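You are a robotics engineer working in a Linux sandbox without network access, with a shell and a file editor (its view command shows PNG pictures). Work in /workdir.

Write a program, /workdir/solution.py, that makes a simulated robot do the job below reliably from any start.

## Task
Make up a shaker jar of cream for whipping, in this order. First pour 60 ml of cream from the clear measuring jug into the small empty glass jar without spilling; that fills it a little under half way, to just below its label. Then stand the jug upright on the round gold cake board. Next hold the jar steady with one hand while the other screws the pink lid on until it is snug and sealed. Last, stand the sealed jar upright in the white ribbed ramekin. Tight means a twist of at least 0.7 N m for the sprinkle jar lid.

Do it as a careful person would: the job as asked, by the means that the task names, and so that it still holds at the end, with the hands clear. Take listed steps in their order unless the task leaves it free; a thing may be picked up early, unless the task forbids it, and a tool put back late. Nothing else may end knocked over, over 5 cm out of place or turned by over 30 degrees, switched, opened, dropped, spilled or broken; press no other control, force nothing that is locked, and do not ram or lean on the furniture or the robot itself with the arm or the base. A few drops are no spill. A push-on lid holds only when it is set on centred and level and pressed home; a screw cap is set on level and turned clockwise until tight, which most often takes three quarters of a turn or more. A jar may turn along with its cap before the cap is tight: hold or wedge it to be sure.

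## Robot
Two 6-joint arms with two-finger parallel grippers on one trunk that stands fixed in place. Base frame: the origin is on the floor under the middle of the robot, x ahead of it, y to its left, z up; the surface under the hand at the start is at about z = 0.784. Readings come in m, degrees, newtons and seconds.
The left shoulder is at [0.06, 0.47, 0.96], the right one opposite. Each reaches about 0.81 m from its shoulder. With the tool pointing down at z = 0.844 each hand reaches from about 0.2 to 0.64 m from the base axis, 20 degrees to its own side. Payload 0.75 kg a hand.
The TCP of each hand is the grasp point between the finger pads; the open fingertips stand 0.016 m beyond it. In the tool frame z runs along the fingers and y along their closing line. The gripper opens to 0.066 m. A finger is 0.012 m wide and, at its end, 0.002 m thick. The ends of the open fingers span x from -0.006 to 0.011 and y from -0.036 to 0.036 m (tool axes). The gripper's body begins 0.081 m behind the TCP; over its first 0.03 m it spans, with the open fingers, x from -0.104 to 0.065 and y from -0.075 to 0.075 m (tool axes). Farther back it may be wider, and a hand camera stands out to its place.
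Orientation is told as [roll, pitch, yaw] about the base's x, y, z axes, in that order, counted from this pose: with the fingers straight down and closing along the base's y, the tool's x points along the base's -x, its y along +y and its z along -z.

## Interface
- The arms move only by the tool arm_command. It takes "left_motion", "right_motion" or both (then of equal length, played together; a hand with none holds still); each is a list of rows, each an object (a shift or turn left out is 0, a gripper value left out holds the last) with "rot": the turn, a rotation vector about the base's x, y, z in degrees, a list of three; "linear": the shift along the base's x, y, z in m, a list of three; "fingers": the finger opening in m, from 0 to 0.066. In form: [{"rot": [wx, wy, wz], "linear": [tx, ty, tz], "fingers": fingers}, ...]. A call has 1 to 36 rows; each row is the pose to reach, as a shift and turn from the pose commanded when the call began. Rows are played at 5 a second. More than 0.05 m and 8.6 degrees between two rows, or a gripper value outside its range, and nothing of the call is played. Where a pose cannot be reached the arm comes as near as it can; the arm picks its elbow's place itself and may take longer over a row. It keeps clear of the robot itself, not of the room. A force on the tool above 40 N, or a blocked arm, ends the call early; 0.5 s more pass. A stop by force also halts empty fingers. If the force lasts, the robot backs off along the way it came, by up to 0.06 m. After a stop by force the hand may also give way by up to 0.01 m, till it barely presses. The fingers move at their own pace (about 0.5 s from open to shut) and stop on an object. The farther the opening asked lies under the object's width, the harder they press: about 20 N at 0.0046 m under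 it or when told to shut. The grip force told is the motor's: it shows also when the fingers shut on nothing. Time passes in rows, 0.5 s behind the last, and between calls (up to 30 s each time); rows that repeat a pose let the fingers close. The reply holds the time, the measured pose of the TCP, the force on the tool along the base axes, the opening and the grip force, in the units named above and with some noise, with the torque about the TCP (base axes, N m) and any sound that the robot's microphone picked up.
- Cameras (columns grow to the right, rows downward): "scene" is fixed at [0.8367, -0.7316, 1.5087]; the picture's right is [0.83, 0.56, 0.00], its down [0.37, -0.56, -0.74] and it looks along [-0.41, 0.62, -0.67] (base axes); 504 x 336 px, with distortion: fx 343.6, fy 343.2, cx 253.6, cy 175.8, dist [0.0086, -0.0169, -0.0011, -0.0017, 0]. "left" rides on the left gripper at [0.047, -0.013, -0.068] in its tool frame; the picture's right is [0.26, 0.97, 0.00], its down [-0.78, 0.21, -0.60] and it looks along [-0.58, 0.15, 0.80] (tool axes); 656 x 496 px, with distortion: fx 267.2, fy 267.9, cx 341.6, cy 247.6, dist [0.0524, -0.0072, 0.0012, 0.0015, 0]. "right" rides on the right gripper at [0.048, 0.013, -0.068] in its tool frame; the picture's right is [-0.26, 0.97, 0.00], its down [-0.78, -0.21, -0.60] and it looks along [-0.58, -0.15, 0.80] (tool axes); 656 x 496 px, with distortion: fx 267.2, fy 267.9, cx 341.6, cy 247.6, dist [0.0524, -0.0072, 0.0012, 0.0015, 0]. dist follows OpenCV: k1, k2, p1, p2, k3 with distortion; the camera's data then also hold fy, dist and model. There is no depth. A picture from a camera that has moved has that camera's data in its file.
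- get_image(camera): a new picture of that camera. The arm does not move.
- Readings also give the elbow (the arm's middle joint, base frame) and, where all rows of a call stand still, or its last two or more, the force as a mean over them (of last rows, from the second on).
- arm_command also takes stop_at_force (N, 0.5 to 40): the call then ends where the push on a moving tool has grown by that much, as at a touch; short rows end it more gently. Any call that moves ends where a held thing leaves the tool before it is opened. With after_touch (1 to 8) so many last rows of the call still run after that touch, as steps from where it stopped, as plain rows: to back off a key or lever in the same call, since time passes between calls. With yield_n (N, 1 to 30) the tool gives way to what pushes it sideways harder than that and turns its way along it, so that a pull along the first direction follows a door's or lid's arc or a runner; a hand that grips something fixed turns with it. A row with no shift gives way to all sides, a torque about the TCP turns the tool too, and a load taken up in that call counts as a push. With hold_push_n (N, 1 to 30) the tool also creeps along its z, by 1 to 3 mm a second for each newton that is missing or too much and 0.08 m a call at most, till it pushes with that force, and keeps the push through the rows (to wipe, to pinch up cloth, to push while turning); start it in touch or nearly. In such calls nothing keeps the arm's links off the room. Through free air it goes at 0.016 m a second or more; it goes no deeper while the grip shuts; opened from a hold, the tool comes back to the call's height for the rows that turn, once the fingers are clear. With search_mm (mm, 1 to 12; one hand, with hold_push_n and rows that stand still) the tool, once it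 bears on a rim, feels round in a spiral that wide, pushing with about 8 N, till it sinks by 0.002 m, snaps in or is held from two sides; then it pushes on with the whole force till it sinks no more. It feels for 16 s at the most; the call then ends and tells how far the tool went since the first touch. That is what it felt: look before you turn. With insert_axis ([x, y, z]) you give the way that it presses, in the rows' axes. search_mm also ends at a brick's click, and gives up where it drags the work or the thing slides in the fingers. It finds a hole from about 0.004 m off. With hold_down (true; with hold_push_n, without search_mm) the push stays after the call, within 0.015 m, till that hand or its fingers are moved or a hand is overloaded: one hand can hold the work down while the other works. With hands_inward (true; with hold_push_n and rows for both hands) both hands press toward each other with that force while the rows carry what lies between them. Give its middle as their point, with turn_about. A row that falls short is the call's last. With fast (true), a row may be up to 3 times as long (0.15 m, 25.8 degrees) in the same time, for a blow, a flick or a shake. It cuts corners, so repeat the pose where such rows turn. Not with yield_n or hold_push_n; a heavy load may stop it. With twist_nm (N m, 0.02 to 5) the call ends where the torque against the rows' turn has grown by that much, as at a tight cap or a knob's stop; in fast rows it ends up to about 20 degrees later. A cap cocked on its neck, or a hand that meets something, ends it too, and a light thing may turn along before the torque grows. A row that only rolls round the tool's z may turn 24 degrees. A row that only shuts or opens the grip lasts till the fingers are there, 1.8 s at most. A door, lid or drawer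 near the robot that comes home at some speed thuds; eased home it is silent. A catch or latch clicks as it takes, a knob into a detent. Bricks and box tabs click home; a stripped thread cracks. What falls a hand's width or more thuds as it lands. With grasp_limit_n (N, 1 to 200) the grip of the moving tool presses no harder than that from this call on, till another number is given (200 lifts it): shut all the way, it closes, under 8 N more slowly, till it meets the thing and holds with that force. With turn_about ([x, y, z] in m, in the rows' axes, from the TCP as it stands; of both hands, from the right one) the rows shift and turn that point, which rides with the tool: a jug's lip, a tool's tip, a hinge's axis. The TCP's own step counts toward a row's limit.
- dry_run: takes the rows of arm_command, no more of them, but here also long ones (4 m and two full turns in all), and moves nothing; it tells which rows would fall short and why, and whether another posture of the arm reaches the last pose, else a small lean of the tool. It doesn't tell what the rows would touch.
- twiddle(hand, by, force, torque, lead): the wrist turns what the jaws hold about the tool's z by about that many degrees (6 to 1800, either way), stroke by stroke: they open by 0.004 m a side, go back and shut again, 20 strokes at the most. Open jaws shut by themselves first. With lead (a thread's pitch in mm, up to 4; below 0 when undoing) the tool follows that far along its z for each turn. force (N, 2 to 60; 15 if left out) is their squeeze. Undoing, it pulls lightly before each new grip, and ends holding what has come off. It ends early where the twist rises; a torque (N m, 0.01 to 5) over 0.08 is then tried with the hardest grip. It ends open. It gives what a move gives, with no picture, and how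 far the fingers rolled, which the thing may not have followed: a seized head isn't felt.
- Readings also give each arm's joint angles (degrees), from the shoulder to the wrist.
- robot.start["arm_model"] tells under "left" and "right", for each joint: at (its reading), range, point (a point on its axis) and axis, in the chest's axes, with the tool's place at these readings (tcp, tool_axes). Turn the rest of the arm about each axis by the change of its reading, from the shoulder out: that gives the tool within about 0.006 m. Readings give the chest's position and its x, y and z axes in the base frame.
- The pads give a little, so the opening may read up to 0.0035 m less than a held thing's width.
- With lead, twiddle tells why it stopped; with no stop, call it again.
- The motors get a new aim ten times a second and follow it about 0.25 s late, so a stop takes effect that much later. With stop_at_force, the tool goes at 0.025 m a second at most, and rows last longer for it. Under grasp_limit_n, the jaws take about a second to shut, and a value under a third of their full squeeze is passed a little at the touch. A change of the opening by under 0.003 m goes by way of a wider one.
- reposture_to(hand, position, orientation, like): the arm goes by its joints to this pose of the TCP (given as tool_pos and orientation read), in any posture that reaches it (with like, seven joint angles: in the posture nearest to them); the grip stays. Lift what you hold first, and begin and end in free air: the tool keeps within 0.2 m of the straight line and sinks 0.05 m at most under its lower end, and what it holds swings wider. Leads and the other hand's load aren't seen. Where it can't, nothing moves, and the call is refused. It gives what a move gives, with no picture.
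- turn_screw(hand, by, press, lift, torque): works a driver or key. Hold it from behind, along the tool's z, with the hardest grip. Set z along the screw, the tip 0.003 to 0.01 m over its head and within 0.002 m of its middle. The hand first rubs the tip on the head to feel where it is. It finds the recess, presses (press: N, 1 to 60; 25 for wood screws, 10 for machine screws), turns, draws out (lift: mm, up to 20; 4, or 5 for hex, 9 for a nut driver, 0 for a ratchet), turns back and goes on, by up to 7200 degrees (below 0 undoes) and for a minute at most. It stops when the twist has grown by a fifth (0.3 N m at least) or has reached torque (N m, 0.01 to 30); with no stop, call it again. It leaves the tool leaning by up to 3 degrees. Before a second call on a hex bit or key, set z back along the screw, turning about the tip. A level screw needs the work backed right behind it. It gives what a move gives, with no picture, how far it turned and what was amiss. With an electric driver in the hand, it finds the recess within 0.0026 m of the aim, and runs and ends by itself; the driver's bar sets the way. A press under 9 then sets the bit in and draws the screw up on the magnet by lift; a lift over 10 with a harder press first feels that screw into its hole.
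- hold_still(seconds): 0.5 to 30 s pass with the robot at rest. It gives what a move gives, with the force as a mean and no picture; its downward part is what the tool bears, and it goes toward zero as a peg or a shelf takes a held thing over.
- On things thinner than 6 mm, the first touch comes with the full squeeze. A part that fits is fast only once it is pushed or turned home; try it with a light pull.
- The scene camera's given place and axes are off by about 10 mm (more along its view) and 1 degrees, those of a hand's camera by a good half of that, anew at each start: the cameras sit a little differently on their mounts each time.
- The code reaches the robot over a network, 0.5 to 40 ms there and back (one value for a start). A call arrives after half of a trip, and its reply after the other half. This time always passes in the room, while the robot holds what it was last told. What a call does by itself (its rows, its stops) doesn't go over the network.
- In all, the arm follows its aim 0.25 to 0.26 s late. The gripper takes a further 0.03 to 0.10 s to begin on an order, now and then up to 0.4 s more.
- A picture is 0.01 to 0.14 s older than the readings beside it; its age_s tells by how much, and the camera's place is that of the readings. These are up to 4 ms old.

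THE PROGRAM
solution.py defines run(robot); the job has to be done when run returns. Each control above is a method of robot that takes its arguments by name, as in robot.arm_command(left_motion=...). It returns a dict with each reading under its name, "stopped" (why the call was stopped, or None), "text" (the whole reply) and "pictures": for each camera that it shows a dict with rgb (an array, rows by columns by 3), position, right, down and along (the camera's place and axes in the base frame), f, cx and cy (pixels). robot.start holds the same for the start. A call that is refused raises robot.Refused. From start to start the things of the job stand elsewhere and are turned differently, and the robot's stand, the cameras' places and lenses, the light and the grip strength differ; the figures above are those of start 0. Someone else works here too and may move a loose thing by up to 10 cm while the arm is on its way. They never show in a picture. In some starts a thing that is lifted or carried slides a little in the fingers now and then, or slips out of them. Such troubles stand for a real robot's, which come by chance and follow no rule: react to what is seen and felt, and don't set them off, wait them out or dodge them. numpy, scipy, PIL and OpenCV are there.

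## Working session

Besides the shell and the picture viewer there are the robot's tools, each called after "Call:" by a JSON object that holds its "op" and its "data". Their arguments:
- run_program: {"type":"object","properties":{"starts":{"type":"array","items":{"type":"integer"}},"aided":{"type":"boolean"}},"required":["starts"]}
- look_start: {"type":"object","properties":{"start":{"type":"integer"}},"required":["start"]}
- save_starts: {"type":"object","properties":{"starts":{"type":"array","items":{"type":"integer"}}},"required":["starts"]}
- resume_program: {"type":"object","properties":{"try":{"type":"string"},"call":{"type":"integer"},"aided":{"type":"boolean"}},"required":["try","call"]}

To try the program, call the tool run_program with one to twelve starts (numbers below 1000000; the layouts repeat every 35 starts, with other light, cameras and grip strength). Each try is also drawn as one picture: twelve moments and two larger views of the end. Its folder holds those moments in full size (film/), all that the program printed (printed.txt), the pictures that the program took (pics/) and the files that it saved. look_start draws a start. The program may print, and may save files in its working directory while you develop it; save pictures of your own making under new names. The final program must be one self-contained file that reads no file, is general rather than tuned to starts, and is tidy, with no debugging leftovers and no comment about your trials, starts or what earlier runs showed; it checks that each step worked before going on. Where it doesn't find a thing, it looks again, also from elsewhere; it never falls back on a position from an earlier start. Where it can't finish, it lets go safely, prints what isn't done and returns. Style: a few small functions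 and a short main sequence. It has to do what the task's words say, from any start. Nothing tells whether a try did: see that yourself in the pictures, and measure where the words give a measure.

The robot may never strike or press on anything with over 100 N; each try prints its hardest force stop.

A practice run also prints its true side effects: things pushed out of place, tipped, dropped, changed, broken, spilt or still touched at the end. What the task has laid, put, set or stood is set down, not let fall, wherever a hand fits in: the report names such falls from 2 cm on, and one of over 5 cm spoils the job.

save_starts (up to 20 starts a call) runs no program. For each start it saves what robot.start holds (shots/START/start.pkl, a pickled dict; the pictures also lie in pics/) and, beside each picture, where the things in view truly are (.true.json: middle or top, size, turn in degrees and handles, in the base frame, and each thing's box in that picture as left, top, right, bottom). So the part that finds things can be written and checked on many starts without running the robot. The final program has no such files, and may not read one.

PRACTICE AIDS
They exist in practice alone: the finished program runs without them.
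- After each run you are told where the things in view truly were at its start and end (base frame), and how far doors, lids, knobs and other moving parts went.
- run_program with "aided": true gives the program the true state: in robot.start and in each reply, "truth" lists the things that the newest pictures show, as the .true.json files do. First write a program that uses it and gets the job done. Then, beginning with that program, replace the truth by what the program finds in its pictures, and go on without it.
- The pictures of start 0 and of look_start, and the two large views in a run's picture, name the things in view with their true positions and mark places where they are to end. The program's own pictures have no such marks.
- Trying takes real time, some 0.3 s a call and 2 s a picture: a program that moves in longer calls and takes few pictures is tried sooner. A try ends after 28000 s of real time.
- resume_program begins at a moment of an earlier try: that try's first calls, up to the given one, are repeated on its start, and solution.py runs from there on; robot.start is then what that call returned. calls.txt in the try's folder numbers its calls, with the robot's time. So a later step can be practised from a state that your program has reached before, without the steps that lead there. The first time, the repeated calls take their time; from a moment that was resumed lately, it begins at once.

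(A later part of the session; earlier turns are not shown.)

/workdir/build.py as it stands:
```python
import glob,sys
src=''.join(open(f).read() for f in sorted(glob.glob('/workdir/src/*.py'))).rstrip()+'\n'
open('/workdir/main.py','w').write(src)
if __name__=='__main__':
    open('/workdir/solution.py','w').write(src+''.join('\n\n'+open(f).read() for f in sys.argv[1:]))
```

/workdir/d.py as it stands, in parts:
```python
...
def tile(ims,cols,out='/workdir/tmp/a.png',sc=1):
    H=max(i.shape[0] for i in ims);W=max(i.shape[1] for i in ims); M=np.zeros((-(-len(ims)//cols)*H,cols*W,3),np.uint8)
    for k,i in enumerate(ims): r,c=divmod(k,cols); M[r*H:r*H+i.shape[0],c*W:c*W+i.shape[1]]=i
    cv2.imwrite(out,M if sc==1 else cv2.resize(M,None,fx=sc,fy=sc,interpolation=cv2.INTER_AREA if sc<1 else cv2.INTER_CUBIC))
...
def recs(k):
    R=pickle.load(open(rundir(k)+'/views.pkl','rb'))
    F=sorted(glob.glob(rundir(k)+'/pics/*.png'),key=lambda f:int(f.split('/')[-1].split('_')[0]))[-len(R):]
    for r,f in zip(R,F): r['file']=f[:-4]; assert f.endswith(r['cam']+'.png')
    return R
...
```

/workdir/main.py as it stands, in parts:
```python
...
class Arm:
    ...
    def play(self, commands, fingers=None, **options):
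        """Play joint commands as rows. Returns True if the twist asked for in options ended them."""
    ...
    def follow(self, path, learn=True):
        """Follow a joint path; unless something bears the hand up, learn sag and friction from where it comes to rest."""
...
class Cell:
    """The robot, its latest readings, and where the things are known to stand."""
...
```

Call:
{"op": "run_program", "data": {"starts": [0,11,18,22,8,30], "aided": true}}

```text
start 0: the program ran to its end; ended at 797 s after 576 calls; force stops 0; side effects: none; picture: runs/026_start0/film.png
truly, at the start (base frame, m): measuring jug middle [0.352, -0.231, 0.856], turned 57.0 degrees; sprinkle jar middle [0.542, -0.04, 0.83], turned 31.0 degrees; cake board middle [0.677, -0.231, 0.785], turned -110.0 degrees; ramekin middle [0.612, 0.192, 0.807], turned 134.0 degrees; sprinkle jar lid middle [0.462, 0.15, 0.791], turned -90.0 degrees; bundled apron middle [0.368, 0.452, 0.844], turned -82.0 degrees
truly, at the end (base frame, m): measuring jug middle [0.676, -0.234, 0.859], turned -79.0 degrees; sprinkle jar middle [0.61, 0.193, 0.838], turned 39.0 degrees; cake board middle [0.677, -0.231, 0.785], turned -110.0 degrees; ramekin middle [0.612, 0.192, 0.807], turned 134.0 degrees; bundled apron middle [0.368, 0.452, 0.844], turned -82.0 degrees; bundled apron middle [0.37, 0.465, 0.806], turned -90.0 degrees
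Looking again: the jar is not where it was.
The sealed jar of cream stands in the ramekin, and the jug on the cake board.

start 11: the program ran to its end; ended at 648 s after 479 calls; force stops 1, the hardest at 40 N; side effects: none; picture: runs/026_start11/film.png
truly, at the start (base frame, m): measuring jug middle [0.267, -0.072, 0.856], turned 8.0 degrees; sprinkle jar middle [0.308, 0.072, 0.83], turned -49.0 degrees; cake board middle [0.598, -0.096, 0.785], turned -1.0 degrees; ramekin middle [0.587, 0.204, 0.807], turned -88.0 degrees; sprinkle jar lid middle [0.4, 0.227, 0.791], turned -90.0 degrees; bundled apron middle [0.368, 0.452, 0.844], turned -82.0 degrees; bundled apron middle [0.37, 0.465, 0.806], turned -90.0 degrees
truly, at the end (base frame, m): measuring jug middle [0.602, -0.108, 0.859], turned -62.0 degrees; sprinkle jar middle [0.585, 0.204, 0.838], turned -81.0 degrees; cake board middle [0.598, -0.096, 0.785], turned -1.0 degrees; ramekin middle [0.587, 0.204, 0.807], turned -88.0 degrees; bundled apron middle [0.368, 0.452, 0.844], turned -82.0 degrees; bundled apron middle [0.37, 0.465, 0.806], turned -90.0 degrees
Looking again: stopped in row 8 (left hand): the force on the tool passed its limit at 40 N (the readings are from after the stop) (hand on the other arm); the commanded pose is now the measured one.
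The sealed jar of cream stands in the ramekin, and the jug on the cake board.

start 18: the program ran to its end; ended at 1276 s after 796 calls; force stops 0; side effects: none; picture: runs/026_start18/film.png
truly, at the start (base frame, m): measuring jug middle [0.373, -0.188, 0.856], turned 180.0 degrees; sprinkle jar middle [0.397, -0.031, 0.83], turned -34.0 degrees; cake board middle [0.645, -0.133, 0.785], turned -82.0 degrees; ramekin middle [0.635, 0.102, 0.807], turned -123.0 degrees; sprinkle jar lid middle [0.4, 0.097, 0.791], turned -90.0 degrees; bundled apron middle [0.368, 0.302, 0.844], turned -82.0 degrees; bundled apron middle [0.37, 0.315, 0.806], turned -90.0 degrees
truly, at the end (base frame, m): measuring jug middle [0.403, -0.198, 0.856], turned -19.0 degrees; sprinkle jar middle [0.333, -0.003, 0.83], turned -49.0 degrees; cake board middle [0.645, -0.133, 0.785], turned -82.0 degrees; ramekin middle [0.635, 0.102, 0.807], turned -123.0 degrees; bundled apron middle [0.368, 0.302, 0.844], turned -82.0 degrees; bundled apron middle [0.37, 0.315, 0.806], turned -90.0 degrees
Looking again: no way to pour.
Looking again: out of reach.
Looking again: out of reach.
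Looking again: out of reach.
Looking again: out of reach.
Looking again: out of reach.
Looking again: out of reach.
Looking again: out of reach.
Looking again: out of reach.
Looking again: out of reach.
Looking again: out of reach.
Looking again: out of reach.
Looking again: out of reach.
Looking again: out of reach.
Not done: pour the cream into the jar; stand the jug on the cake board; screw the lid on; stand the jar in the ramekin

start 22: the program ran to its end; ended at 810 s after 590 calls; force stops 0; side effects: none; picture: runs/026_start22/film.png
truly, at the start (base frame, m): measuring jug middle [0.296, -0.251, 0.856], turned 5.0 degrees; sprinkle jar middle [0.282, -0.059, 0.83], turned -164.0 degrees; cake board middle [0.582, -0.248, 0.785], turned -64.0 degrees; ramekin middle [0.488, -0.021, 0.807], turned -128.0 degrees; sprinkle jar lid middle [0.32, 0.05, 0.791], turned -90.0 degrees; bundled apron middle [0.368, 0.352, 0.844], turned -82.0 degrees; candle cup middle [0.6, -0.05, 0.806], turned -90.0 degrees; bundled apron middle [0.37, 0.365, 0.806], turned -90.0 degrees
truly, at the end (base frame, m): measuring jug middle [0.586, -0.264, 0.859], turned -92.0 degrees; sprinkle jar middle [0.487, -0.023, 0.838], turned 138.0 degrees; cake board middle [0.582, -0.248, 0.785], turned -64.0 degrees; ramekin middle [0.488, -0.021, 0.807], turned -128.0 degrees; bundled apron middle [0.368, 0.352, 0.844], turned -82.0 degrees; bundled apron middle [0.37, 0.365, 0.806], turned -90.0 degrees
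Looking again: the jar is not where it was.
The sealed jar of cream stands in the ramekin, and the jug on the cake board.

start 8: the program ran to its end; ended at 721 s after 513 calls; force stops 0; side effects: none; picture: runs/026_start8/film.png
truly, at the start (base frame, m): measuring jug middle [0.286, -0.151, 0.856], turned -53.0 degrees; sprinkle jar middle [0.228, 0.027, 0.83], turned -62.0 degrees; cake board middle [0.499, -0.114, 0.785], turned -78.0 degrees; ramekin middle [0.473, 0.068, 0.807], turned -13.0 degrees; sprinkle jar lid middle [0.296, 0.15, 0.791], turned -90.0 degrees; bundled apron middle [0.368, 0.452, 0.844], turned -82.0 degrees; candle cup middle [0.576, 0.05, 0.806], turned -90.0 degrees
truly, at the end (base frame, m): measuring jug middle [0.508, -0.125, 0.859], turned -46.0 degrees; sprinkle jar middle [0.473, 0.069, 0.838], turned -14.0 degrees; cake board middle [0.499, -0.114, 0.785], turned -79.0 degrees; ramekin middle [0.473, 0.068, 0.807], turned -13.0 degrees; bundled apron middle [0.368, 0.452, 0.844], turned -82.0 degrees; bundled apron middle [0.37, 0.465, 0.806], turned -90.0 degrees
The sealed jar of cream stands in the ramekin, and the jug on the cake board.

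start 30: the program ran to its end; ended at 605 s after 469 calls; force stops 0; side effects: bead jar tipped; picture: runs/026_start30/film.png
truly, at the start (base frame, m): measuring jug middle [0.327, -0.157, 0.856], turned -150.0 degrees; sprinkle jar middle [0.369, 0.047, 0.83], turned -3.0 degrees; cake board middle [0.636, -0.152, 0.785], turned -47.0 degrees; ramekin middle [0.511, 0.102, 0.807], turned 151.0 degrees; sprinkle jar lid middle [0.45, 0.198, 0.791], turned -90.0 degrees; bundled apron middle [0.418, 0.402, 0.844], turned -82.0 degrees
truly, at the end (base frame, m): measuring jug middle [0.329, -0.16, 0.856], turned -131.0 degrees; sprinkle jar middle [0.317, 0.104, 0.809], turned 13.0 degrees; cake board middle [0.636, -0.152, 0.785], turned -47.0 degrees; ramekin middle [0.511, 0.102, 0.807], turned 151.0 degrees; bundled apron middle [0.418, 0.402, 0.844], turned -82.0 degrees; bundled apron middle [0.42, 0.415, 0.806], turned -90.0 degrees
Looking again: the jar is not where it was.
Looking again: the jar is not where it was.
Looking again: the jar is not where it was.
Looking again: the jar is not where it was.
Looking again: the jar is not where it was.
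Looking again: the jar is not where it was.
Looking again: the jar is not where it was.
Looking again: the jar is not where it was.
Looking again: the jar is not where it was.
Looking again: the jar is not where it was.
Looking again: the jar is not where it was.
Looking again: the jar is not where it was.
Looking again: the jar is not where it was.
Looking again: the jar is not where it was.
Not done: pour the cream into the jar; stand the jug on the cake board; screw the lid on; stand the jar in the ramekin
```

```bash
cd /workdir; for s in 0 11 22 8; do echo == $s; grep -E "   X|TROUBLE" runs/026_start$s/o.txt | cut -c1-150; grep LEVEL runs/026_start$s/o.txt | awk '{printf "%s ", $2}'; echo; done; echo == 18; grep -nE "TROUBLE|PLAN" runs/026_start18/o.txt | head -8 | cut -c1-170;  echo == 30; grep -nE "TROUBLE|PLAN" runs/026_start30/o.txt | head -8 | cut -c1-170
```

```text
== 0
TROUBLE the jar is not where it was @ pour_cream>arrange>make_room>transfer>pick_up>grasp>confirm
TROUBLE reposture_to was refused: it found no way there; nothing moved @ screw_lid>set_lid_on>grasp>travel>jump
TROUBLE reposture_to was refused: it found no way there; nothing moved @ screw_lid>set_lid_on>grasp>travel>jump>jump
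TROUBLE reposture_to was refused: it found no way there; nothing moved @ screw_lid>set_lid_on>grasp>travel>jump>jump>jump
   X regrip rel 0 [ 0.  0. 46.] 0 0
   X regrip rel 80 [ 0.  0. 45.] 0 0
   X regrip rel 160 [ 0.  0. 44.] 0 0
   X regrip rel 239 [ 0.  0. 43.] 0 0
   X regrip rel 256 [ 1.  0. 42.] 0 0
   X regrip rel 266 [ 0.  1. 42.] 2 2
   X regrip rel 268 [ 2.  1. 42.] 2 2
   X regrip rel 267 [ 2.  1. 43.] 3 3
   X tight 1.0799999999999998
   X regrip rel 267 [ 2.  3. 43.] 4 4
3.0 3.0 3.0 3.0 3.0 3.0 3.0 3.0 3.0 3.0 3.0 5.3 8.8 11.0 14.8 17.5 21.3 24.0 26.5 29.8 32.0 34.3 35.0 
== 11
TROUBLE reposture_to was refused: it found no way there; nothing moved @ screw_lid>set_lid_on>grasp>travel>jump
TROUBLE reposture_to was refused: it found no way there; nothing moved @ screw_lid>set_lid_on>grasp>travel>jump>jump
TROUBLE reposture_to was refused: it found no way there; nothing moved @ screw_lid>set_lid_on>grasp>travel>jump>jump>jump
   X regrip rel 0 [-1.  0. 46.] 1 1
   X regrip rel 78 [ 0. -1. 45.] 0 0
   X regrip rel 157 [ 0. -1. 44.] 1 1
   X regrip rel 236 [-1. -1. 42.] 1 1
   X regrip rel 254 [ 0.  0. 42.] 0 0
   X regrip rel 270 [ 0.  0. 43.] 1 1
   X regrip rel 270 [ 1. -1. 43.] 1 1
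TROUBLE stopped in row 8 (left hand): the force on the tool passed its limit at 40 N (the readings are from after the stop) (hand on the other arm); t
TROUBLE reposture_to was refused: it found no way there; nothing moved @ screw_lid>grasp>travel>jump
TROUBLE reposture_to was refused: it found no way there; nothing moved @ screw_lid>grasp>travel>jump>jump
TROUBLE reposture_to was refused: it found no way there; nothing moved @ screw_lid>grasp>travel>jump>jump>jump
   X regrip rel 270 [-1.  0. 43.] 0 0
   X regrip rel 269 [ 0. -1. 43.] 0 0
   X tight 0.89
   X regrip rel 271 [ 0.  0. 42.] 0 0
3.0 3.0 3.0 3.0 3.0 3.0 3.0 3.0 3.0 5.8 9.5 13.0 16.5 20.3 22.8 25.5 27.8 30.8 31.8 33.5 34.3 34.8 
== 22
TROUBLE the jar is not where it was @ pour_cream>fill>far_wall>confirm
TROUBLE reposture_to was refused: it found no way there; nothing moved @ screw_lid>set_lid_on>grasp>travel>jump
TROUBLE reposture_to was refused: it found no way there; nothing moved @ screw_lid>set_lid_on>grasp>travel>jump>jump
   X regrip rel 0 [ 1. -3. 49.] 23 0
   X regrip rel 79 [-3. -1. 48.] 19 1
   X regrip rel 158 [-1. -1. 46.] 1 1
   X regrip rel 237 [-1.  0. 45.] 0 0
   X regrip rel 316 [ 0.  1. 44.] 1 1
   X regrip rel 35 [ 0.  1. 43.] 1 1
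   X regrip rel 56 [ 0.  1. 43.] 1 1
   X regrip rel 68 [ 1.  2. 42.] 2 2
   X regrip rel 67 [ 2.  5. 42.] 8 8
   X regrip rel 67 [ 3.  6. 42.] 9 9
   X tight 1.0299999999999998
   X regrip rel 68 [ 4.  6. 41.] 10 10
3.0 3.0 3.0 3.0 3.0 3.0 3.0 3.0 3.0 3.0 3.0 5.0 8.0 12.3 16.5 18.3 21.0 26.3 29.8 31.5 33.3 33.8 35.0 
== 8
TROUBLE reposture_to was refused: it found no way there; nothing moved @ screw_lid>set_lid_on>grasp>travel>jump
TROUBLE reposture_to was refused: it found no way there; nothing moved @ screw_lid>set_lid_on>grasp>travel>jump>jump
TROUBLE reposture_to was refused: it found no way there; nothing moved @ screw_lid>set_lid_on>grasp>travel>jump>jump>jump
   X regrip rel 0 [ 0. -4. 49.] 23 0
   X regrip rel 66 [ 1. -3. 51.] 13 1
   X regrip rel 144 [ 0.  0. 46.] 1 1
   X regrip rel 223 [ 0.  0. 44.] 0 0
   X regrip rel 301 [ 0.  0. 44.] 1 1
   X regrip rel 20 [ 0.  0. 43.] 1 1
   X regrip rel 43 [ 0.  1. 42.] 1 1
   X tight 0.93
   X regrip rel 55 [ 1.  1. 42.] 1 1
3.0 3.0 3.0 3.0 3.0 3.0 3.0 3.0 3.0 3.0 3.0 3.0 3.0 3.0 6.0 9.3 12.3 15.5 19.5 22.0 24.0 26.5 29.8 32.5 34.3 34.5 
== 18
61:   PLAN lid left +1 ['LID0'] [401.8  91.1]->[420.  50.] turn 10 h18 r9
86:   PLAN lid left +1 ['LID0'] [401.8  91.1]->[420.  50.] turn 10 h18 r9
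122:TROUBLE no way to pour @ pour_cream>best
146:   PLAN jug right +1 ['HANDLE_TOP1'] [ 387.9 -194.3]->[ 387.9 -194.3] turn 161 h18 r20
167:   PLAN jug right +1 ['HANDLE_TOP1'] [ 387.9 -194.3]->[ 387.9 -194.3] turn 161 h18 r20
202:   PLAN jar left +1 ['JAR1'] [397.6 -37.3]->[330. -10.] turn -15 h18 r20
225:   PLAN jar left +1 ['JAR1'] [397.6 -37.3]->[330. -10.] turn -15 h18 r20
260:   PLAN jug right -1 ['HANDLE0'] [ 388.3 -196.9]->[433.3 -66.3] turn -10 h27 r20
== 30
61:   PLAN jug right +1 ['HANDLE1'] [ 346.5 -149. ]->[286.7 -26.4] turn 11 h27 r15
84:   PLAN jug right +1 ['HANDLE1'] [ 346.5 -149. ]->[286.7 -26.4] turn 11 h27 r15
102:TROUBLE the jar is not where it was @ pour_cream>fill>far_wall>confirm
132:TROUBLE the jar is not where it was @ pour_cream>confirm
161:TROUBLE the jar is not where it was @ pour_cream>confirm
189:TROUBLE the jar is not where it was @ pour_cream>confirm
217:TROUBLE the jar is not where it was @ pour_cream>confirm
245:TROUBLE the jar is not where it was @ pour_cream>confirm
```

```bash
cd /workdir && sed -n 84,135p runs/026_start30/o.txt | cut -c1-230
```

```text
   PLAN jug right +1 ['HANDLE1'] [ 346.5 -149. ]->[286.7 -26.4] turn 11 h27 r15
94 116.8 r pour_cream>carry rows 17 p [204.6 -76.  120.1] q6 -150 gap 4.1 23N tz -0.06 ~jug(274.2,-35.4,97.3 y-140.0 t0.3) jug(269,-36,97 y-139 t1)  
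96 None l pour_cream>check>view    
   FIT jar [90] [ 0.3 -0.8  0.3] ~jar(375.5,47.1,46.8 y-0.0 t0.0)
   FIT jug [80, 80, 80] [ 0.9 -0.4  0.2] ~jug(274.6,-35.8,97.4 y-140.0 t0.3)
97 125.6 r pour_cream>tilt_jug rows 36 p [254.8 -34.8 222.4] q6 -73 gap 4.1 23N tz -0.39 ~jug(286.7,-26.3,145.2 y-139.6 t53.2) jug(280,-28,145 y-138 t54)  
98 126.7 r pour_cream>tilt_jug rows 3 p [254.9 -34.7 222.5] q6 -73 gap 4.1 23N tz 0.28 ~jug(286.9,-26.1,145.4 y-139.6 t53.1) jug(280,-27,145 y-138 t54)  
99 128.1 r pour_cream>settle rows 4 p [255.2 -33.9 220.7] q6 -72 gap 4.1 23N tz -0.45 ~jug(286.0,-26.6,142.9 y-140.1 t54.2) jug(279,-28,143 y-139 t55)  
100 129.4 r pour_cream>settle rows 4 p [255.9 -33.5 222.5] q6 -72 gap 4.1 23N tz 0.37 ~jug(286.7,-25.8,144.8 y-139.8 t54.0) jug(280,-27,144 y-138 t55)  
101 130.4  pour_cream>check>view  jug(280,-27,145 y-138 t55)  
102 None l pour_cream>check>view    
   FIT jar [90] [ 0.  -0.5  0.2] ~jar(375.2,47.4,46.7 y0.0 t0.0)
   FIT jug [55, 55, 49] [-1.7 -1.1 -2.1] ~jug(285.3,-27.1,142.7 y-139.9 t54.0)
103 132.1 l pour_cream>travel>swing rows 5 p [400.8  90.  271.4] q6 -76 gap 66.0 0N tz 0.01    
104 135.3 l pour_cream>travel>jump rows 0 p [400.1 110.2 279.6] q6 115 gap 66.0 0N tz -0.41    
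105 139.0 l pour_cream>travel>swing rows 16 p [388.5 117.4  20.4] q6 115 gap 66.0 0N tz -0.01  jug(281,-27,145 y-138 t55) jar(317,104,25 y13 t91)  
107 None l pour_cream>fill>far_wall>view    
   FIT jar [0] [ 0. -0.  0.] NONE
TROUBLE the jar is not where it was @ pour_cream>fill>far_wall>confirm
108 147.8 r pour_cream>tilt_jug rows 36 p [207.1 -76.  129.6] q6 -146 gap 4.1 23N tz 0.17 ~jug(277.1,-36.3,101.1 y-140.4 t2.2) jug(271,-37,104 y-140 t3) jar(317,104,25 y13 t90)  
109 149.2 r pour_cream>tilt_jug rows 4 p [207.3 -75.7 125.4] q6 -148 gap 4.1 23N tz 0.05 ~jug(277.9,-35.7,99.2 y-140.5 t0.6) jug(272,-36,102 y-140 t2)  
110 152.9 l clear_hands>park>travel>swing rows 16 p [397.4 111.6 282.9] q6 115 gap 66.0 0N tz 0.03  jar(317,104,25 y13 t91)  
111 155.1 l clear_hands>park>travel>jump rows 0 p [368.5 468.8 391.3] q6 0 gap 66.0 0N tz -0.06  jug(271,-37,102 y-140 t2)  
STEP look_around real 279s
112 157.1 l look_around>tour>travel>jump rows 0 p [471.6 318.3 430.4] q6 53 gap 66.0 0N tz 0.22    
114 None l look_around>tour>view    
115 159.9 l look_around>tour>travel>jump rows 0 p [401.   69.1 340.6] q6 97 gap 66.0 0N tz 0.23    
117 None l look_around>tour>view    
118 163.1 l look_around>tour>travel>jump rows 0 p [370.3 309.8 302.2] q6 126 gap 66.0 0N tz -0.14    
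120 None l look_around>tour>view    
121 166.9 l look_around>tour>travel>jump rows 0 p [239.6 208.8 363.6] q6 -32 gap 66.0 0N tz -0.10    
123 None l look_around>tour>view    
124 169.9 l look_around>tour>travel>jump rows 0 p [464.9 190.6 368.2] q6 -96 gap 66.0 0N tz 0.40    
126 None l look_around>tour>view    
127 172.6 l look_around>tour>travel>jump rows 0 p [389.   48.3 420.9] q6 -151 gap 66.0 0N tz -0.16    
129 None l look_around>tour>view    
130 176.3 l look_around>tour>park>travel>jump rows 0 p [370.  469.  397.4] q6 -0 gap 66.0 0N tz -0.01    
   FIT board [519] [-1.1 -1.6  0. ] ~board(642.6,-151.8,0.0 y0.0 t0.0)
   FIT ramekin [540] [ 0.9 -1.5  0. ] ~ramekin(516.5,102.9,23.0 y0.0 t0.0)
   FIT jar [0] [0. 0. 0.] NONE
   FIT lid [503] [0.8 1.2 0. ] ~lid(456.3,198.8,7.5 y0.0 t0.0)
   STOCK ~board(642.6,-151.8,0.0 y0.0 t0.0) ~ramekin(516.5,102.9,23.0 y0.0 t0.0) ~jug(333.6,-156.1,72.5 y-151.0 t0.0) ~jar(375.2,47.9,46.5 y0.0 t0.0) ~lid(456.3,198.8,7.5 y0.0 t0.0) 
   TRUE jug(271,-37,102 y-140 t2) jar(317,104,25 y13 t91) board(636,-152,1 y-47 t0) ramekin(511,102,23 y151 t0) lid(450,198,7 y-90 t0) cup(730,98,22 y-90 t0)
STEP pour_cream real 329s
131 179.3 l pour_cream>travel>jump rows 0 p [401.  90. 273.] q6 -75 gap 66.0 0N tz 0.33    
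132 181.0 l pour_cream>travel>swing rows 6 p [407.   85.9 226.5] q6 -76 gap 66.0 0N tz 0.15    
134 None l pour_cream>view    
   FIT jar [2] [-1.3  2.3 -0.1] NONE
TROUBLE the jar is not where it was @ pour_cream>confirm
135 183.8 l clear_hands>park>travel>swing rows 6 p [402.3  89.4 266.1] q6 -76 gap 66.0 0N tz 0.11    
136 185.6 l clear_hands>park>travel>jump rows 0 p [366.8 469.  398.5] q6 0 gap 66.0 0N tz -0.02    
STEP look_around real 349s
```

```bash
cd /workdir && grep -n -B6 "TROUBLE the jar" runs/026_start22/o.txt | cut -c1-200;  grep -n -B6 "TROUBLE the jar" runs/026_start0/o.txt | cut -c1-200; ls runs/026_start30/film runs/026_start30 | head -40; cat > t19.py <<'E'
from d import *
R=recs('026_start30')
tile([cv2.imread(r['file']+'.png') for r in R if r['n'] in (102,107)],2,sc=0.8)
E
python t19.py
```

```text
157-   FIT jug [46, 47, 43] [ 3.7 -4.3 -1.3] ~jug(407.7,-99.9,142.8 y-28.8 t54.0)
158-160 211.0 l pour_cream>travel>swing rows 5 p [366.7  35.4 272.7] q6 -86 gap 66.1 0N tz -0.33    
159-161 213.7 l pour_cream>travel>jump rows 0 p [277.6  45.7 276.7] q6 -3 gap 66.1 0N tz 0.15  jug(402,-98,146 y-31 t54)  
160-162 217.0 l pour_cream>travel>swing rows 14 p [272.7  51.6  49.2] q6 -2 gap 66.1 0N tz -0.06  jar(361,2,46 y-165 t0)  
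161-164 None l pour_cream>fill>far_wall>view    
162-   FIT jar [0] [ 0. -0.  0.] NONE
163:TROUBLE the jar is not where it was @ pour_cream>fill>far_wall>confirm
121-127 167.2 l pour_cream>arrange>make_room>transfer>pick_up>grasp>watch>travel>jump rows 0 p [535.6  55.2 276.2] q6 -82 gap 65.9 0N tz -0.45    
122-128 169.4 l pour_cream>arrange>make_room>transfer>pick_up>grasp>watch>travel>swing rows 8 p [546.4  48.9 158.6] q6 -83 gap 65.9 0N tz -0.06    
123-129 172.0 r pour_cream>arrange>make_room>transfer>pick_up>grasp>travel>jump rows 0 p [486.7 -56.7 281.8] q6 121 gap 65.9 0N tz -0.32    
124-130 174.7 r pour_cream>arrange>make_room>transfer>pick_up>grasp>travel>swing rows 11 p [484.5 -54.9  72.7] q6 121 gap 65.9 0N tz 0.30  jar(613,-10,46 y26 t0)  
125-132 None l pour_cream>arrange>make_room>transfer>pick_up>grasp>view    
126-   FIT jar [0] [ 0. -0.  0.] NONE
127:TROUBLE the jar is not where it was @ pour_cream>arrange>make_room>transfer>pick_up>grasp>confirm
runs/026_start30:
calls.txt
film
film.png
follow.pkl
o.txt
pics
printed.txt
solution.py
state_0_look_around.pkl
state_111_look_around.pkl
state_130_pour_cream.pkl
state_136_look_around.pkl
state_155_pour_cream.pkl
state_161_look_around.pkl
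state_180_pour_cream.pkl
state_186_look_around.pkl
state_205_pour_cream.pkl
state_211_look_around.pkl
state_230_pour_cream.pkl
state_236_look_around.pkl
state_255_pour_cream.pkl
state_261_look_around.pkl
state_280_pour_cream.pkl
state_286_look_around.pkl
state_305_pour_cream.pkl
state_311_look_around.pkl
state_330_pour_cream.pkl
state_336_look_around.pkl
state_355_pour_cream.pkl
state_361_look_around.pkl
state_380_pour_cream.pkl
state_386_look_around.pkl
state_405_pour_cream.pkl
state_411_look_around.pkl
state_430_pour_cream.pkl
state_449_look_around.pkl
state_71_pour_cream.pkl
views.pkl
```

View /workdir/tmp/a.png

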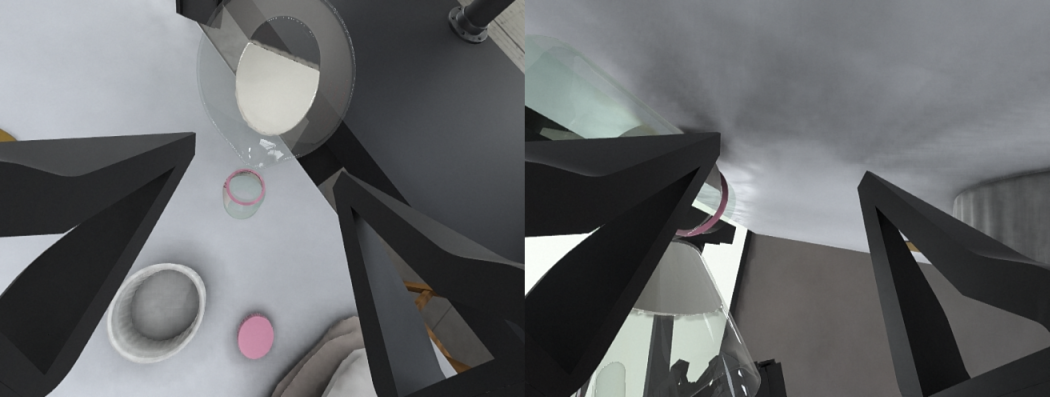

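```bash
cd /workdir && sed -n 104,106p runs/026_start30/calls.txt | cut -c1-200; cat > exp2.py <<'E'
def _run(robot):
    cell = Cell(robot); arm = cell.left
    f = next(d for d in pickle.load(open('/workdir/runs/026_start30/follow.pkl', 'rb')) if d['n'] == 105)
    arm.command = f['q0'] + f['sag']; arm.sag = f['sag']
    for q in f['path']:
        arm.play([q + f['sag'] + [0, 1, 0, 0, 0, 0]])
E
echo /workdir/runs/026_start30/state_71_pour_cream.pkl > tmp/resume.txt; python build.py dbg.py exp2.py
```

```text
104 135.3 s reposture_to
105 139.0 s arm_command
106 140.0 s hold_still
```

Call:
{"op": "resume_program", "data": {"try": "026_start30", "call": 104, "aided": true}}

```text
start 30: the program ran to its end; ended at 144 s after 12 calls; force stops 1, the hardest at 40 N; side effects: jug tipped; jug is still touched; bead jar is still touched; picture: runs/027_start30/film.png
truly, at the start (base frame, m): measuring jug middle [0.327, -0.157, 0.856], turned -150.0 degrees; sprinkle jar middle [0.369, 0.047, 0.83], turned -3.0 degrees; cake board middle [0.636, -0.152, 0.785], turned -47.0 degrees; ramekin middle [0.511, 0.102, 0.807], turned 151.0 degrees; sprinkle jar lid middle [0.45, 0.198, 0.791], turned -90.0 degrees; bundled apron middle [0.418, 0.402, 0.844], turned -82.0 degrees
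truly, at the end (base frame, m): measuring jug middle [0.281, -0.027, 0.929], turned -138.0 degrees; sprinkle jar middle [0.347, 0.126, 0.832], turned -6.0 degrees; cake board middle [0.636, -0.152, 0.785], turned -47.0 degrees; ramekin middle [0.511, 0.102, 0.807], turned 151.0 degrees; sprinkle jar lid middle [0.45, 0.198, 0.791], turned -90.0 degrees; bundled apron middle [0.418, 0.402, 0.844], turned -82.0 degrees; bundled apron middle [0.42, 0.415, 0.806], turned -90.0 degrees; candle cup middle [0.73, 0.098, 0.806], turned -90.0 degrees
se Trouble(stopped)
<run_path>.Trouble: stopped in row 1 (left hand): the force on the tool passed its limit at 40 N (the readings are from after the stop); the commanded pose is now the measured one
```

```bash
cd /workdir && cat runs/027*/o.txt | cut -c1-170
```

```text
jug(280,-27,145 y-138 t55) jar(369,47,46 y-3 t0) board(636,-152,1 y-47 t0) ramekin(511,102,23 y151 t0) lid(450,198,7 y-90 t0) cup(730,98,22 y-90 t0)
72 136.0 l  rows 1 p [401.8 108.8 266.9] q6 116 gap 66.0 0N tz -0.11  jug(281,-27,145 y-138 t55)  
73 136.7 l  rows 1 p [405.  106.5 245.9] q6 116 gap 66.0 0N tz 0.08    
74 137.4 l  rows 1 p [407.1 105.1 225.8] q6 116 gap 66.0 0N tz -0.12    
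75 138.2 l  rows 1 p [407.5 104.7 206.3] q6 116 gap 66.0 0N tz -0.37    
76 139.0 l  rows 1 p [408.5 103.8 184.7] q6 116 gap 66.0 0N tz -0.03    
77 139.7 l  rows 1 p [408.  104.5 165.5] q6 116 gap 66.0 0N tz -0.21    
78 140.5 l  rows 1 p [405.8 105.2 143.7] q6 116 gap 66.0 0N tz 0.05    
79 141.2 l  rows 1 p [405.  106.5 124.2] q6 116 gap 66.0 0N tz -0.09  jar(364,64,46 y-3 t1)  
80 141.9 l  rows 1 p [402.8 107.7 107. ] q6 115 gap 65.6 0N tz 0.21  jar(344,131,46 y-5 t0)  
81 142.6 l  rows 1 p [404.6 106.1 106.3] q6 115 gap 64.9 0N tz -0.17  jug(281,-27,146 y-138 t55) jar(345,129,47 y-5 t2)  
82 143.3 l  rows 1 p [407.6 103.7 105.3] q6 114 gap 64.4 0N tz 0.05  jar(346,128,47 y-5 t5)  
83 144.2 l  rows 1 p [409.3 101.2 104.5] q6 113 gap 65.6 0N tz -0.09  jug(281,-27,145 y-138 t55) jar(347,126,48 y-6 t7) stopped in row 1 (left hand): the force on the too
TROUBLE stopped in row 1 (left hand): the force on the tool passed its limit at 40 N (the readings are from after the stop); the commanded pose is now the measured one @ 
Traceback (most recent call last):
  File "solution.py", line 1525, in run
    try: _run(_R(robot))
         ~~~~^^^^^^^^^^^
  File "solution.py", line 1544, in _run
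    arm.play([q + f['sag'] + [0, 1, 0, 0, 0, 0]])
    ~~~~~~~~^^^^^^^^^^^^^^^^^^^^^^^^^^^^^^^^^^^^^
  File "solution.py", line 576, in play
    raise Trouble(stopped)
<run_path>.Trouble: stopped in row 1 (left hand): the force on the tool passed its limit at 40 N (the readings are from after the stop); the commanded pose is now the mea

END 83 real 296s {'jug': (0.281, -0.027, 0.929, -138.0, 55), 'jar': (0.347, 0.126, 0.832, -6.0, 7), 'board': (0.636, -0.152, 0.785, -47.0, 0), 'ramekin': (0.511, 0.102, 0
```

```bash
cd /workdir && grep -n -m1 -B7 -A3 "TROUBLE out of" runs/026_start18/o.txt | cut -c1-330; sed -n 115,123p runs/026_start18/o.txt | cut -c1-260; grep -n -m1 -B2 -A9 "TROUBLE repost" runs/026_start8/o.txt | cut -c1-170; cat sim.py | head -70
```

```text
297-   FIT jar [90] [-0.1 -0.2  0.4] ~jar(333.2,-8.7,46.9 y-0.0 t0.0)
298-   FIT jug [48, 48, 43] [ 2.2 -2.5 -0.8] ~jug(434.2,-68.1,141.8 y-28.7 t53.6)
299-290 413.2 l pour_cream>travel>swing rows 5 p [394.9  63.4 272. ] q6 -87 gap 66.1 0N tz -0.35  jug(434,-61,142 y-28 t53)  
300-291 414.6 l pour_cream>travel>jump rows 0 p [265.2 152.5 521.3] q6 -87 gap 66.1 0N tz 0.32    
301-292 417.4 l pour_cream>travel>jump rows 0 p [251.3 159.5 710.5] q6 29 gap 66.1 0N tz -0.31    
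302-293 418.8 l pour_cream>travel>jump rows 0 p [284.1  30.7 290.5] q6 28 gap 66.1 0N tz -0.23  jug(434,-61,143 y-28 t53)  
303-294 421.7 l pour_cream>travel>swing rows 15 p [282.5  30.9  61.2] q6 29 gap 66.1 0N tz -0.07  jug(434,-61,143 y-29 t53)  left hand out of reach, approached as far as the arm can: row 12 (row 12: the arm would meet the robot's body; short by 0.015 m and 2.0 degrees)
304:TROUBLE out of reach @ pour_cream>travel>swing
305-295 429.4 r pour_cream>tilt_jug rows 36 p [ 520.8 -102.2  121.7] q6 22 gap 4.6 23N tz -0.06 ~jug(446.0,-72.2,99.5 y-30.0 t0.9) jug(445,-65,100 y-30 t0)  
306-296 430.5 r pour_cream>tilt_jug rows 3 p [ 520.3 -101.5  121.2] q6 22 gap 4.6 23N tz 0.04 ~jug(445.2,-72.0,99.2 y-29.6 t0.8) jug(444,-65,100 y-29 t0)  
307-297 433.8 l clear_hands>park>travel>swing rows 14 p [284.6  31.5 281.8] q6 28 gap 66.1 0N tz 0.19  jug(445,-65,100 y-29 t0)  
   FIT board [460] [-0.9 -0.8  0. ] ~board(645.2,-141.0,0.0 y0.0 t0.0)
   FIT ramekin [522] [1.4 0.8 0. ] ~ramekin(636.6,93.9,23.0 y0.0 t0.0)
   FIT jug [463] [-0.8 -1.1  0. ] ~jug(402.8,-194.4,72.5 y0.0 t0.0)
   FIT jar [527] [0.3 0.1 0. ] ~jar(397.9,-37.4,46.5 y0.0 t0.0)
   FIT lid [498] [ 0.4 -0.4  0. ] ~lid(419.4,48.6,7.5 y0.0 t0.0)
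   STOCK ~board(645.2,-141.0,0.0 y0.0 t0.0) ~ramekin(636.6,93.9,23.0 y0.0 t0.0) ~jug(373.4,-194.4,72.5 y180.0 t0.0) ~jar(397.9,-37.4,46.5 y0.0 t0.0) ~lid(419.4,48.6,7.5 y0.0 t0.0) 
   TRUE jug(373,-188,72 y180 t0) jar(397,-31,46 y-34 t0) board(645,-133,1 y-82 t0) ramekin(635,102,23 y-123 t0) lid(418,55,7 y-80 t0) cup(680,-3,22 y-90 t0)
TROUBLE no way to pour @ pour_cream>best
STEP look_around real 236s
372-314 422.7 l screw_lid>set_lid_on>grasp>watch>travel>jump rows 0 p [355.8  63.5 277.1] q6 -68 gap 66.0 0N tz 0.23    
373-315 425.1 l screw_lid>set_lid_on>grasp>watch>travel>swing rows 9 p [364.1  54.4 179.4] q6 -68 gap 66.0 0N tz 0.10    
374:TROUBLE reposture_to was refused: it found no way there; nothing moved @ screw_lid>set_lid_on>grasp>travel>jump
375-317 427.1 r screw_lid>set_lid_on>grasp>travel>jump>jump rows 0 p [ 508.4 -312.1  333.9] q6 2 gap 66.0 0N tz -0.07    
376-TROUBLE reposture_to was refused: it found no way there; nothing moved @ screw_lid>set_lid_on>grasp>travel>jump>jump
377-319 429.0 r screw_lid>set_lid_on>grasp>travel>jump>jump>jump rows 0 p [ 439.4 -108.2  298.9] q6 3 gap 66.0 0N tz -0.17    
378-TROUBLE reposture_to was refused: it found no way there; nothing moved @ screw_lid>set_lid_on>grasp>travel>jump>jump>jump
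379-321 433.4 r screw_lid>set_lid_on>grasp>travel>jump>jump>jump>swing rows 19 p [288.6 -35.7 270.1] q6 4 gap 66.0 0N tz -0.10    
380-322 436.6 r screw_lid>set_lid_on>grasp>travel>swing rows 13 p [288.4 -38.   68.2] q6 4 gap 66.0 0N tz -0.09    
381-324 None l screw_lid>set_lid_on>grasp>view    
382-   FIT jar [90] [ 0.  -0.1  0.2] ~jar(304.0,20.4,46.7 y-0.0 t0.0)
383-325 439.4 r screw_lid>set_lid_on>grasp>glide rows 6 p [297.4  -5.3  58.7] q6 5 gap 66.0 0N tz 0.01    
"""Kinematic stand-in with stubbed perception: tests planning and recovery logic only."""
import sys,os,io,contextlib,time,json
os.environ['OMP_NUM_THREADS']=os.environ['OPENBLAS_NUM_THREADS']='1'
import numpy as np
from d import truth
def one(s,seed,slip=0):
    G={'__name__':'sol'}; os.makedirs(f'/workdir/tmp/sim{s}',exist_ok=True); os.chdir(f'/workdir/tmp/sim{s}')
    exec(compile(open('/workdir/main.py').read(),'solution.py','exec'),G); g=type('g',(),{k:staticmethod(v) if callable(v) else v for k,v in G.items() if not k.startswith('__')})
    rng=np.random.default_rng([s,seed]); t=truth(s%35)
    ap=[x for cam in('left','right','scene') for x in json.load(open(f'/workdir/shots/{s%35}/pics/000_{cam}.true.json'))['things'] if 'apron' in x['name']]
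    if 'cup' not in t: t['cup']=(t['board']+t['ramekin'])/2+(.08,.03)
    T={n:g.on_table(t[n],t['yaw'] if n=='jug' else 0) for n in('board','ramekin','jug','jar','lid')}
    clutter=np.array([(*t['cup'],.027,.06)]+[(*a['centre'][:2],.155,.09) for a in ap[:1]])
    rad={'board':.085,'ramekin':.045,'jug':.085,'jar':.026,'shaker':.026,'lid':.022}
    S=dict(level=.003,turn=0,victim=rng.choice(['jug','jar','jar','lid','ramekin','board']) if seed else None,notes=[],clock=0,slip=slip)
    class R:
        class Refused(Exception): pass
        def __init__(s): s.q={h:g.PARKED.copy() for h in('left','right')}; s.cmd={h:s.q[h]+g.SAG for h in s.q}; s.gap={h:.066 for h in s.q}; s.held={}; s.start=s.rep()
        def rep(s,stopped=None):
            r={'stopped':stopped,'text':'','clock':S['clock']}; S['clock']+=1
            for h,q in s.q.items():
                p=g.forward(h,q); r[h+'_tool_pos']=g.place(p); r[h+'_orientation']=g.Rotation.from_matrix((p@g.pointing(90))[:3,:3]).as_euler('xyz',degrees=True)
                r[h+'_joint angles']=np.insert(q*g.JOINT_SIGNS[h],2,0); r[h+'_finger_gap']=s.gap[h]; r[h+'_grip_force']=0; r[h+'_wrist_torque']=[0,0,float(S['turn']>240)]
            return r
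        def go(s,h,cmd,free=False):
            s.cmd[h]=cmd; s.q[h]=cmd-g.SAG if free else np.clip(s.q[h],cmd-g.SAG-g.FRICTION,cmd-g.SAG+g.FRICTION); p=g.forward(h,s.q[h]); loads=[n for n,_ in s.held.values()]
            if h in s.held and s.held[h][0] in T and loads.count(s.held[h][0])==1: T[s.held[h][0]]=p@s.held[h][1]
            if 'lid' in loads and 'jar' in T and g.length(g.place(T['lid'])-g.place(T['jar'])-.08*g.UP)<.004:
                T['shaker']=T.pop('jar'); del T['lid']; s.held={k:('shaker',np.linalg.inv(g.forward(k,s.q[k]))@T['shaker']) for k in s.held}
            v=S['victim']
            if v in T and v not in loads and g.length(g.place(p)-g.place(T[v])-.05*g.UP)<.16:
                balls=np.concatenate([G['all_balls'](a) for a in G['_S']['cell'].arms])
                for k in range(100):
                    a=rng.uniform(0,6.3); x=g.place(T[v])[:2]+rng.uniform(.03,.1)*np.array([np.cos(a),np.sin(a)])
                    if x[0]>.2+rad[v] and all(g.length(x-g.place(T[m])[:2])>rad[v]+rad[m]+.015 for m in T if m!=v) and (g.length(clutter[:,:2]-x)>clutter[:,2]+rad[v]).all() and g.clearance(balls,np.array([[*x,rad[v],g.KINDS[v].top]]),())>0:
                        T[v]=g.on_table(x,g.bearing(T[v][:2,0])+rng.uniform(-15,15)); S['notes'].append(f'<{v}>'); break
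                S['victim']=None
            if h in s.held and S['slip'] and T[s.held[h][0]][2,3]>g.TABLE+.012 and T[s.held[h][0]][2,2]>.99 and rng.random()<.01:
                n=s.held.pop(h)[0]; s.gap[h]=0; s.drop(n); S['slip']-=1; S['notes'].append(f'<slip {n}>'); return 'the held thing left the tool'
        def drop(s,n): T[n]=g.on_table(g.place(T[n]),g.bearing(T[n][:2,0]),G['_S']['cell'].floor(n,g.place(T[n])[:2]))
        def reposture_to(s,hand,position,orientation,like): s.go(hand,np.delete(like,2)*g.JOINT_SIGNS[hand]+getattr(G['_S']['cell'],hand).sag,True); return s.rep()
        def hold_still(s,seconds): return s.rep()
        def get_image(s,camera): return {**s.rep(),'pictures':{camera:None}}
        def arm_command(s,left_motion=None,right_motion=None,twist_nm=None,**k):
            for h,rows in(('left',left_motion),('right',right_motion)):
                b=prev=g.forward(h,s.cmd[h])
                for row in rows or []:
                    p=g.nudge(row['rot'],g.place(b)+row['linear']); p[:3,:3]=p[:3,:3]@b[:3,:3]; rv=g.rotation_between(prev,p)
                    if g.length(g.place(p)-g.place(prev))>.05 or g.length(rv)>8.6 and not(g.length(rv)<24 and g.length(np.cross(rv,p[:3,2]))<.1): S['notes'].append('<ROW TOO LONG>')
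                    prev=p; c=g.inverse(h,p,np.sign(s.cmd[h][4])); q6=s.q[h][5]
                    if np.isnan(c).any(): return s.rep('out of reach')
                    if why:=s.go(h,c): s.cmd[h]=s.q[h]; return s.rep(why)
                    if twist_nm:
                        S['turn']+=s.q[h][5]-q6
                        if S['turn']>240+37*twist_nm: s.cmd[h]=s.q[h]; return s.rep('the torque grew')
                    if 'fingers' in row:
                        if row['fingers']>0:
                            s.gap[h]=row['fingers']
                            if h in s.held:
                                n=s.held.pop(h)[0]
                                if T[n][2,3]>g.TABLE+.02: S['notes'].append(f'<DROPPED {n}>')
                                s.drop(n)
                        elif h not in s.held:
                            s.gap[h]=0; p=g.forward(h,s.q[h])
                            for n,pt,w in(('jug',(.09,0,.11),.005),('jar',(0,0,.05),.05),('lid',(0,0,.015),.042),('shaker',(0,0,.1),.042),('shaker',(0,0,.05),.05)):
                                if n in T and g.length(g.place(T[n]@g.shift(*pt))-g.place(p))<.024: s.held[h]=n,np.linalg.inv(p)@T[n]; s.gap[h]=w; break
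            tilt=np.degrees(np.arccos(min(1,T['jug'][2,2]))); new=.003+(tilt-64)*.007
            if new>S['level']:
                S['level']=new
                if g.length((g.place(T['jug']@g.shift(*g.LIP))-g.place(T['jar']))[:2])>.012 and '<SPILL>' not in S['notes']: S['notes'].append('<SPILL>')
```

```bash
cd /workdir && for s in 0 22 11 8; do echo == $s; grep -E "tighten|twist" runs/026_start$s/o.txt | grep -v -E "glide|settle" | awk '/regrip/{ if ($0 !~ / 0N/) {match($0,/gap [0-9.]+ [0-9]+N/); printf "\n  [%s] ", substr($0,RSTART+4,RLENGTH-4)}; next} /twist/{match($0,/tz [-0-9.]+/); printf "T%s ", substr($0,RSTART+3,RLENGTH-3); next} {match($0,/tz [-0-9.]+/); t=substr($0,RSTART+3,RLENGTH-3); j=""; l=""; if (match($0,/ jar\([^)]*\)/)) {split(substr($0,RSTART,RLENGTH-1),a," "); j=a[2] a[3]}; if (match($0,/ lid\([^)]*\)/)) {split(substr($0,RSTART,RLENGTH-1),a," "); l=a[2]}; printf "%s/%s/%s ", t,j,l}'; echo; grep "set_lid_on>grasp>set_fingers" runs/026_start$s/o.txt | tail -1 | cut -c1-150; done; grep -B4 "TROUBLE stopped" runs/026_start11/o.txt | cut -c1-190
```

```text
== 0
T0.11 T0.09 T0.09 T-0.49 
  [42.9 20N] 0.50/y66t0/y-31 0.57//y-34 0.64/y65t0/y-38 0.55/y60t0/y-42 0.67/y59t0/y-46 0.50/y54t1/y-50 0.66/y51t1/y-54 0.55/y46t2/y-58 
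  [42.7 20N] 0.39/y44t2/y-60 0.28/y39t2/y-65 0.51/y36t2/y-68 0.55/y34t3/y-72 0.48/y29t3/y-76 0.48/y25t4/y-80 0.59/y23t5/y-83 0.65/y20t6/y-85 
  [42.4 20N] 0.41/y19t2/y-87 0.61/y15t3/y-90 0.80/y12t3/y-93 0.86/y8t4/y-97 0.93/y5t5/y-100 0.85/y1t5/y-104 0.57/y-4t6/y-109 0.74/y-7t7/y-112 
  [40.2 20N] 0.50/y-7t4/y-112 0.36// 0.90//y-112 1.18/y-7t4/y-112 
363 499.8 r screw_lid>set_lid_on>grasp>set_fingers rows 2 p [428.2  57.1  58.9] q6 -12 gap 46.7 20N tz 0.09  jar(421,51,46 y66 t0)  
== 22
T0.23 T0.18 T0.10 T0.11 T0.09 T-0.48 
  [42.3 32N] 0.57//y-137 0.60/y-165t1/y-140 0.51/y-169t1/y-145 0.39/y-173t1/y-150 0.68/y-174t1/y-153 0.70//y-156 0.65/y-178t2/y-161 0.45/y178t2/y-165 
  [42.3 33N] 0.44/y176t2/y-167 0.77/y173t2/y-170 0.76/y169t3/y-174 0.61/y164t3/y-179 0.37/y159t5/y177 0.66/y156t6/y174 0.69/y153t7/y170 0.51/y148t9/y165 
  [42.7 33N] 0.44/y147t7/y164 0.74/y144t8/y161 0.84/y142t8/y159 0.71/y138t8/y155 0.55/y133t9/y150 0.36/y128t10/y145 0.70/y126t10/y143 0.92/y125t11/y142 
  [42.3 33N] 0.78//y142 0.65/y121t9/y138 0.45/y116t9/y133 0.63/y112t9/y129 0.86/y109t10/y126 1.13/y107t10/y124 
368 500.1 r screw_lid>set_lid_on>grasp>set_fingers rows 2 p [366.9   9.7  56.3] q6 14 gap 47.3 33N tz 0.00    
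== 11
T0.05 T0.07 T0.01 T-0.46 
  [41.9 31N] 0.30/y-53t0/y-16 0.42/y-55t0/y-19 0.56/y-56t0/y-23 0.66/y-56t0/y-26 0.63//y-29 0.62/y-56t0/y-33 0.64/y-59t1/y-37 0.44/y-62t1/y-40 
  [42.1 30N] 0.34/y-65t1/y-43 0.57/y-66t1/y-44 0.71/y-69t1/y-47 0.63/y-73t2/y-51 0.53/y-78t3/y-56 0.35/y-82t3/y-60 0.71/y-85t4/y-63 0.65/y-88t5/y-66 
  [42.1 31N] 0.42/y-89t1/y-67 0.25/y-93t1/y-71 0.45/y-96t1/y-74 0.68/y-99t1/y-77 0.51/y-104t1/y-82 0.60/y-108t1/y-86 0.53/y-112t2/y-90 0.86/y-114t2/y-93 T-0.65 
  [42.5 30N] 0.68//y-94 0.69/y-120t0/y-98 0.73/y-123t0/y-101 0.99/y-126t0/y-105 
211 273.2 r screw_lid>set_lid_on>grasp>set_fingers rows 2 p [308.8  81.1  58.3] q6 8 gap 47.2 31N tz -0.02  jar(306,72,46 y-49 t1)  
== 8
T0.24 T0.11 T0.13 T0.11 T0.06 T-0.36 
  [42.8 33N] 0.54/y-42t1/y-130 0.66//y-133 0.67//y-137 0.73//y-141 1.03/y-45t1/y-144 
331 447.4 r screw_lid>set_lid_on>grasp>set_fingers rows 2 p [304.8  27.3  58.1] q6 6 gap 47.7 33N tz 0.10    
314 404.3 l screw_lid>tighten rows 1 p [299.5  60.2 102.8] q6 -126 gap 42.1 30N tz 0.53  jar(295,50,47 y-112 t2) lid(296,51,89 y-90 t2)  
315 405.0 l screw_lid>tighten rows 1 p [300.   60.2 102.7] q6 -123 gap 42.1 31N tz 0.86  jar(295,49,47 y-114 t2) lid(296,51,89 y-93 t2)  
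316 406.2 l screw_lid>tighten>regrip>set_fingers rows 2 p [298.3  60.9 102.5] q6 -119 gap 60.1 0N tz 0.08  jar(301,47,47 y-115 t3) lid(302,49,89 y-93 t3)  
317 408.1 l screw_lid>tighten>regrip>glide rows 9 p [300.5  64.5 103.3] q6 -149 gap 60.1 0N tz 0.01  jar(302,44,46 y-114 t1) lid(302,45,89 y-92 t1) stopped in row 8 (left hand): the force on
TROUBLE stopped in row 8 (left hand): the force on the tool passed its limit at 40 N (the readings are from after the stop) (hand on the other arm); the commanded pose is now the measured on
```

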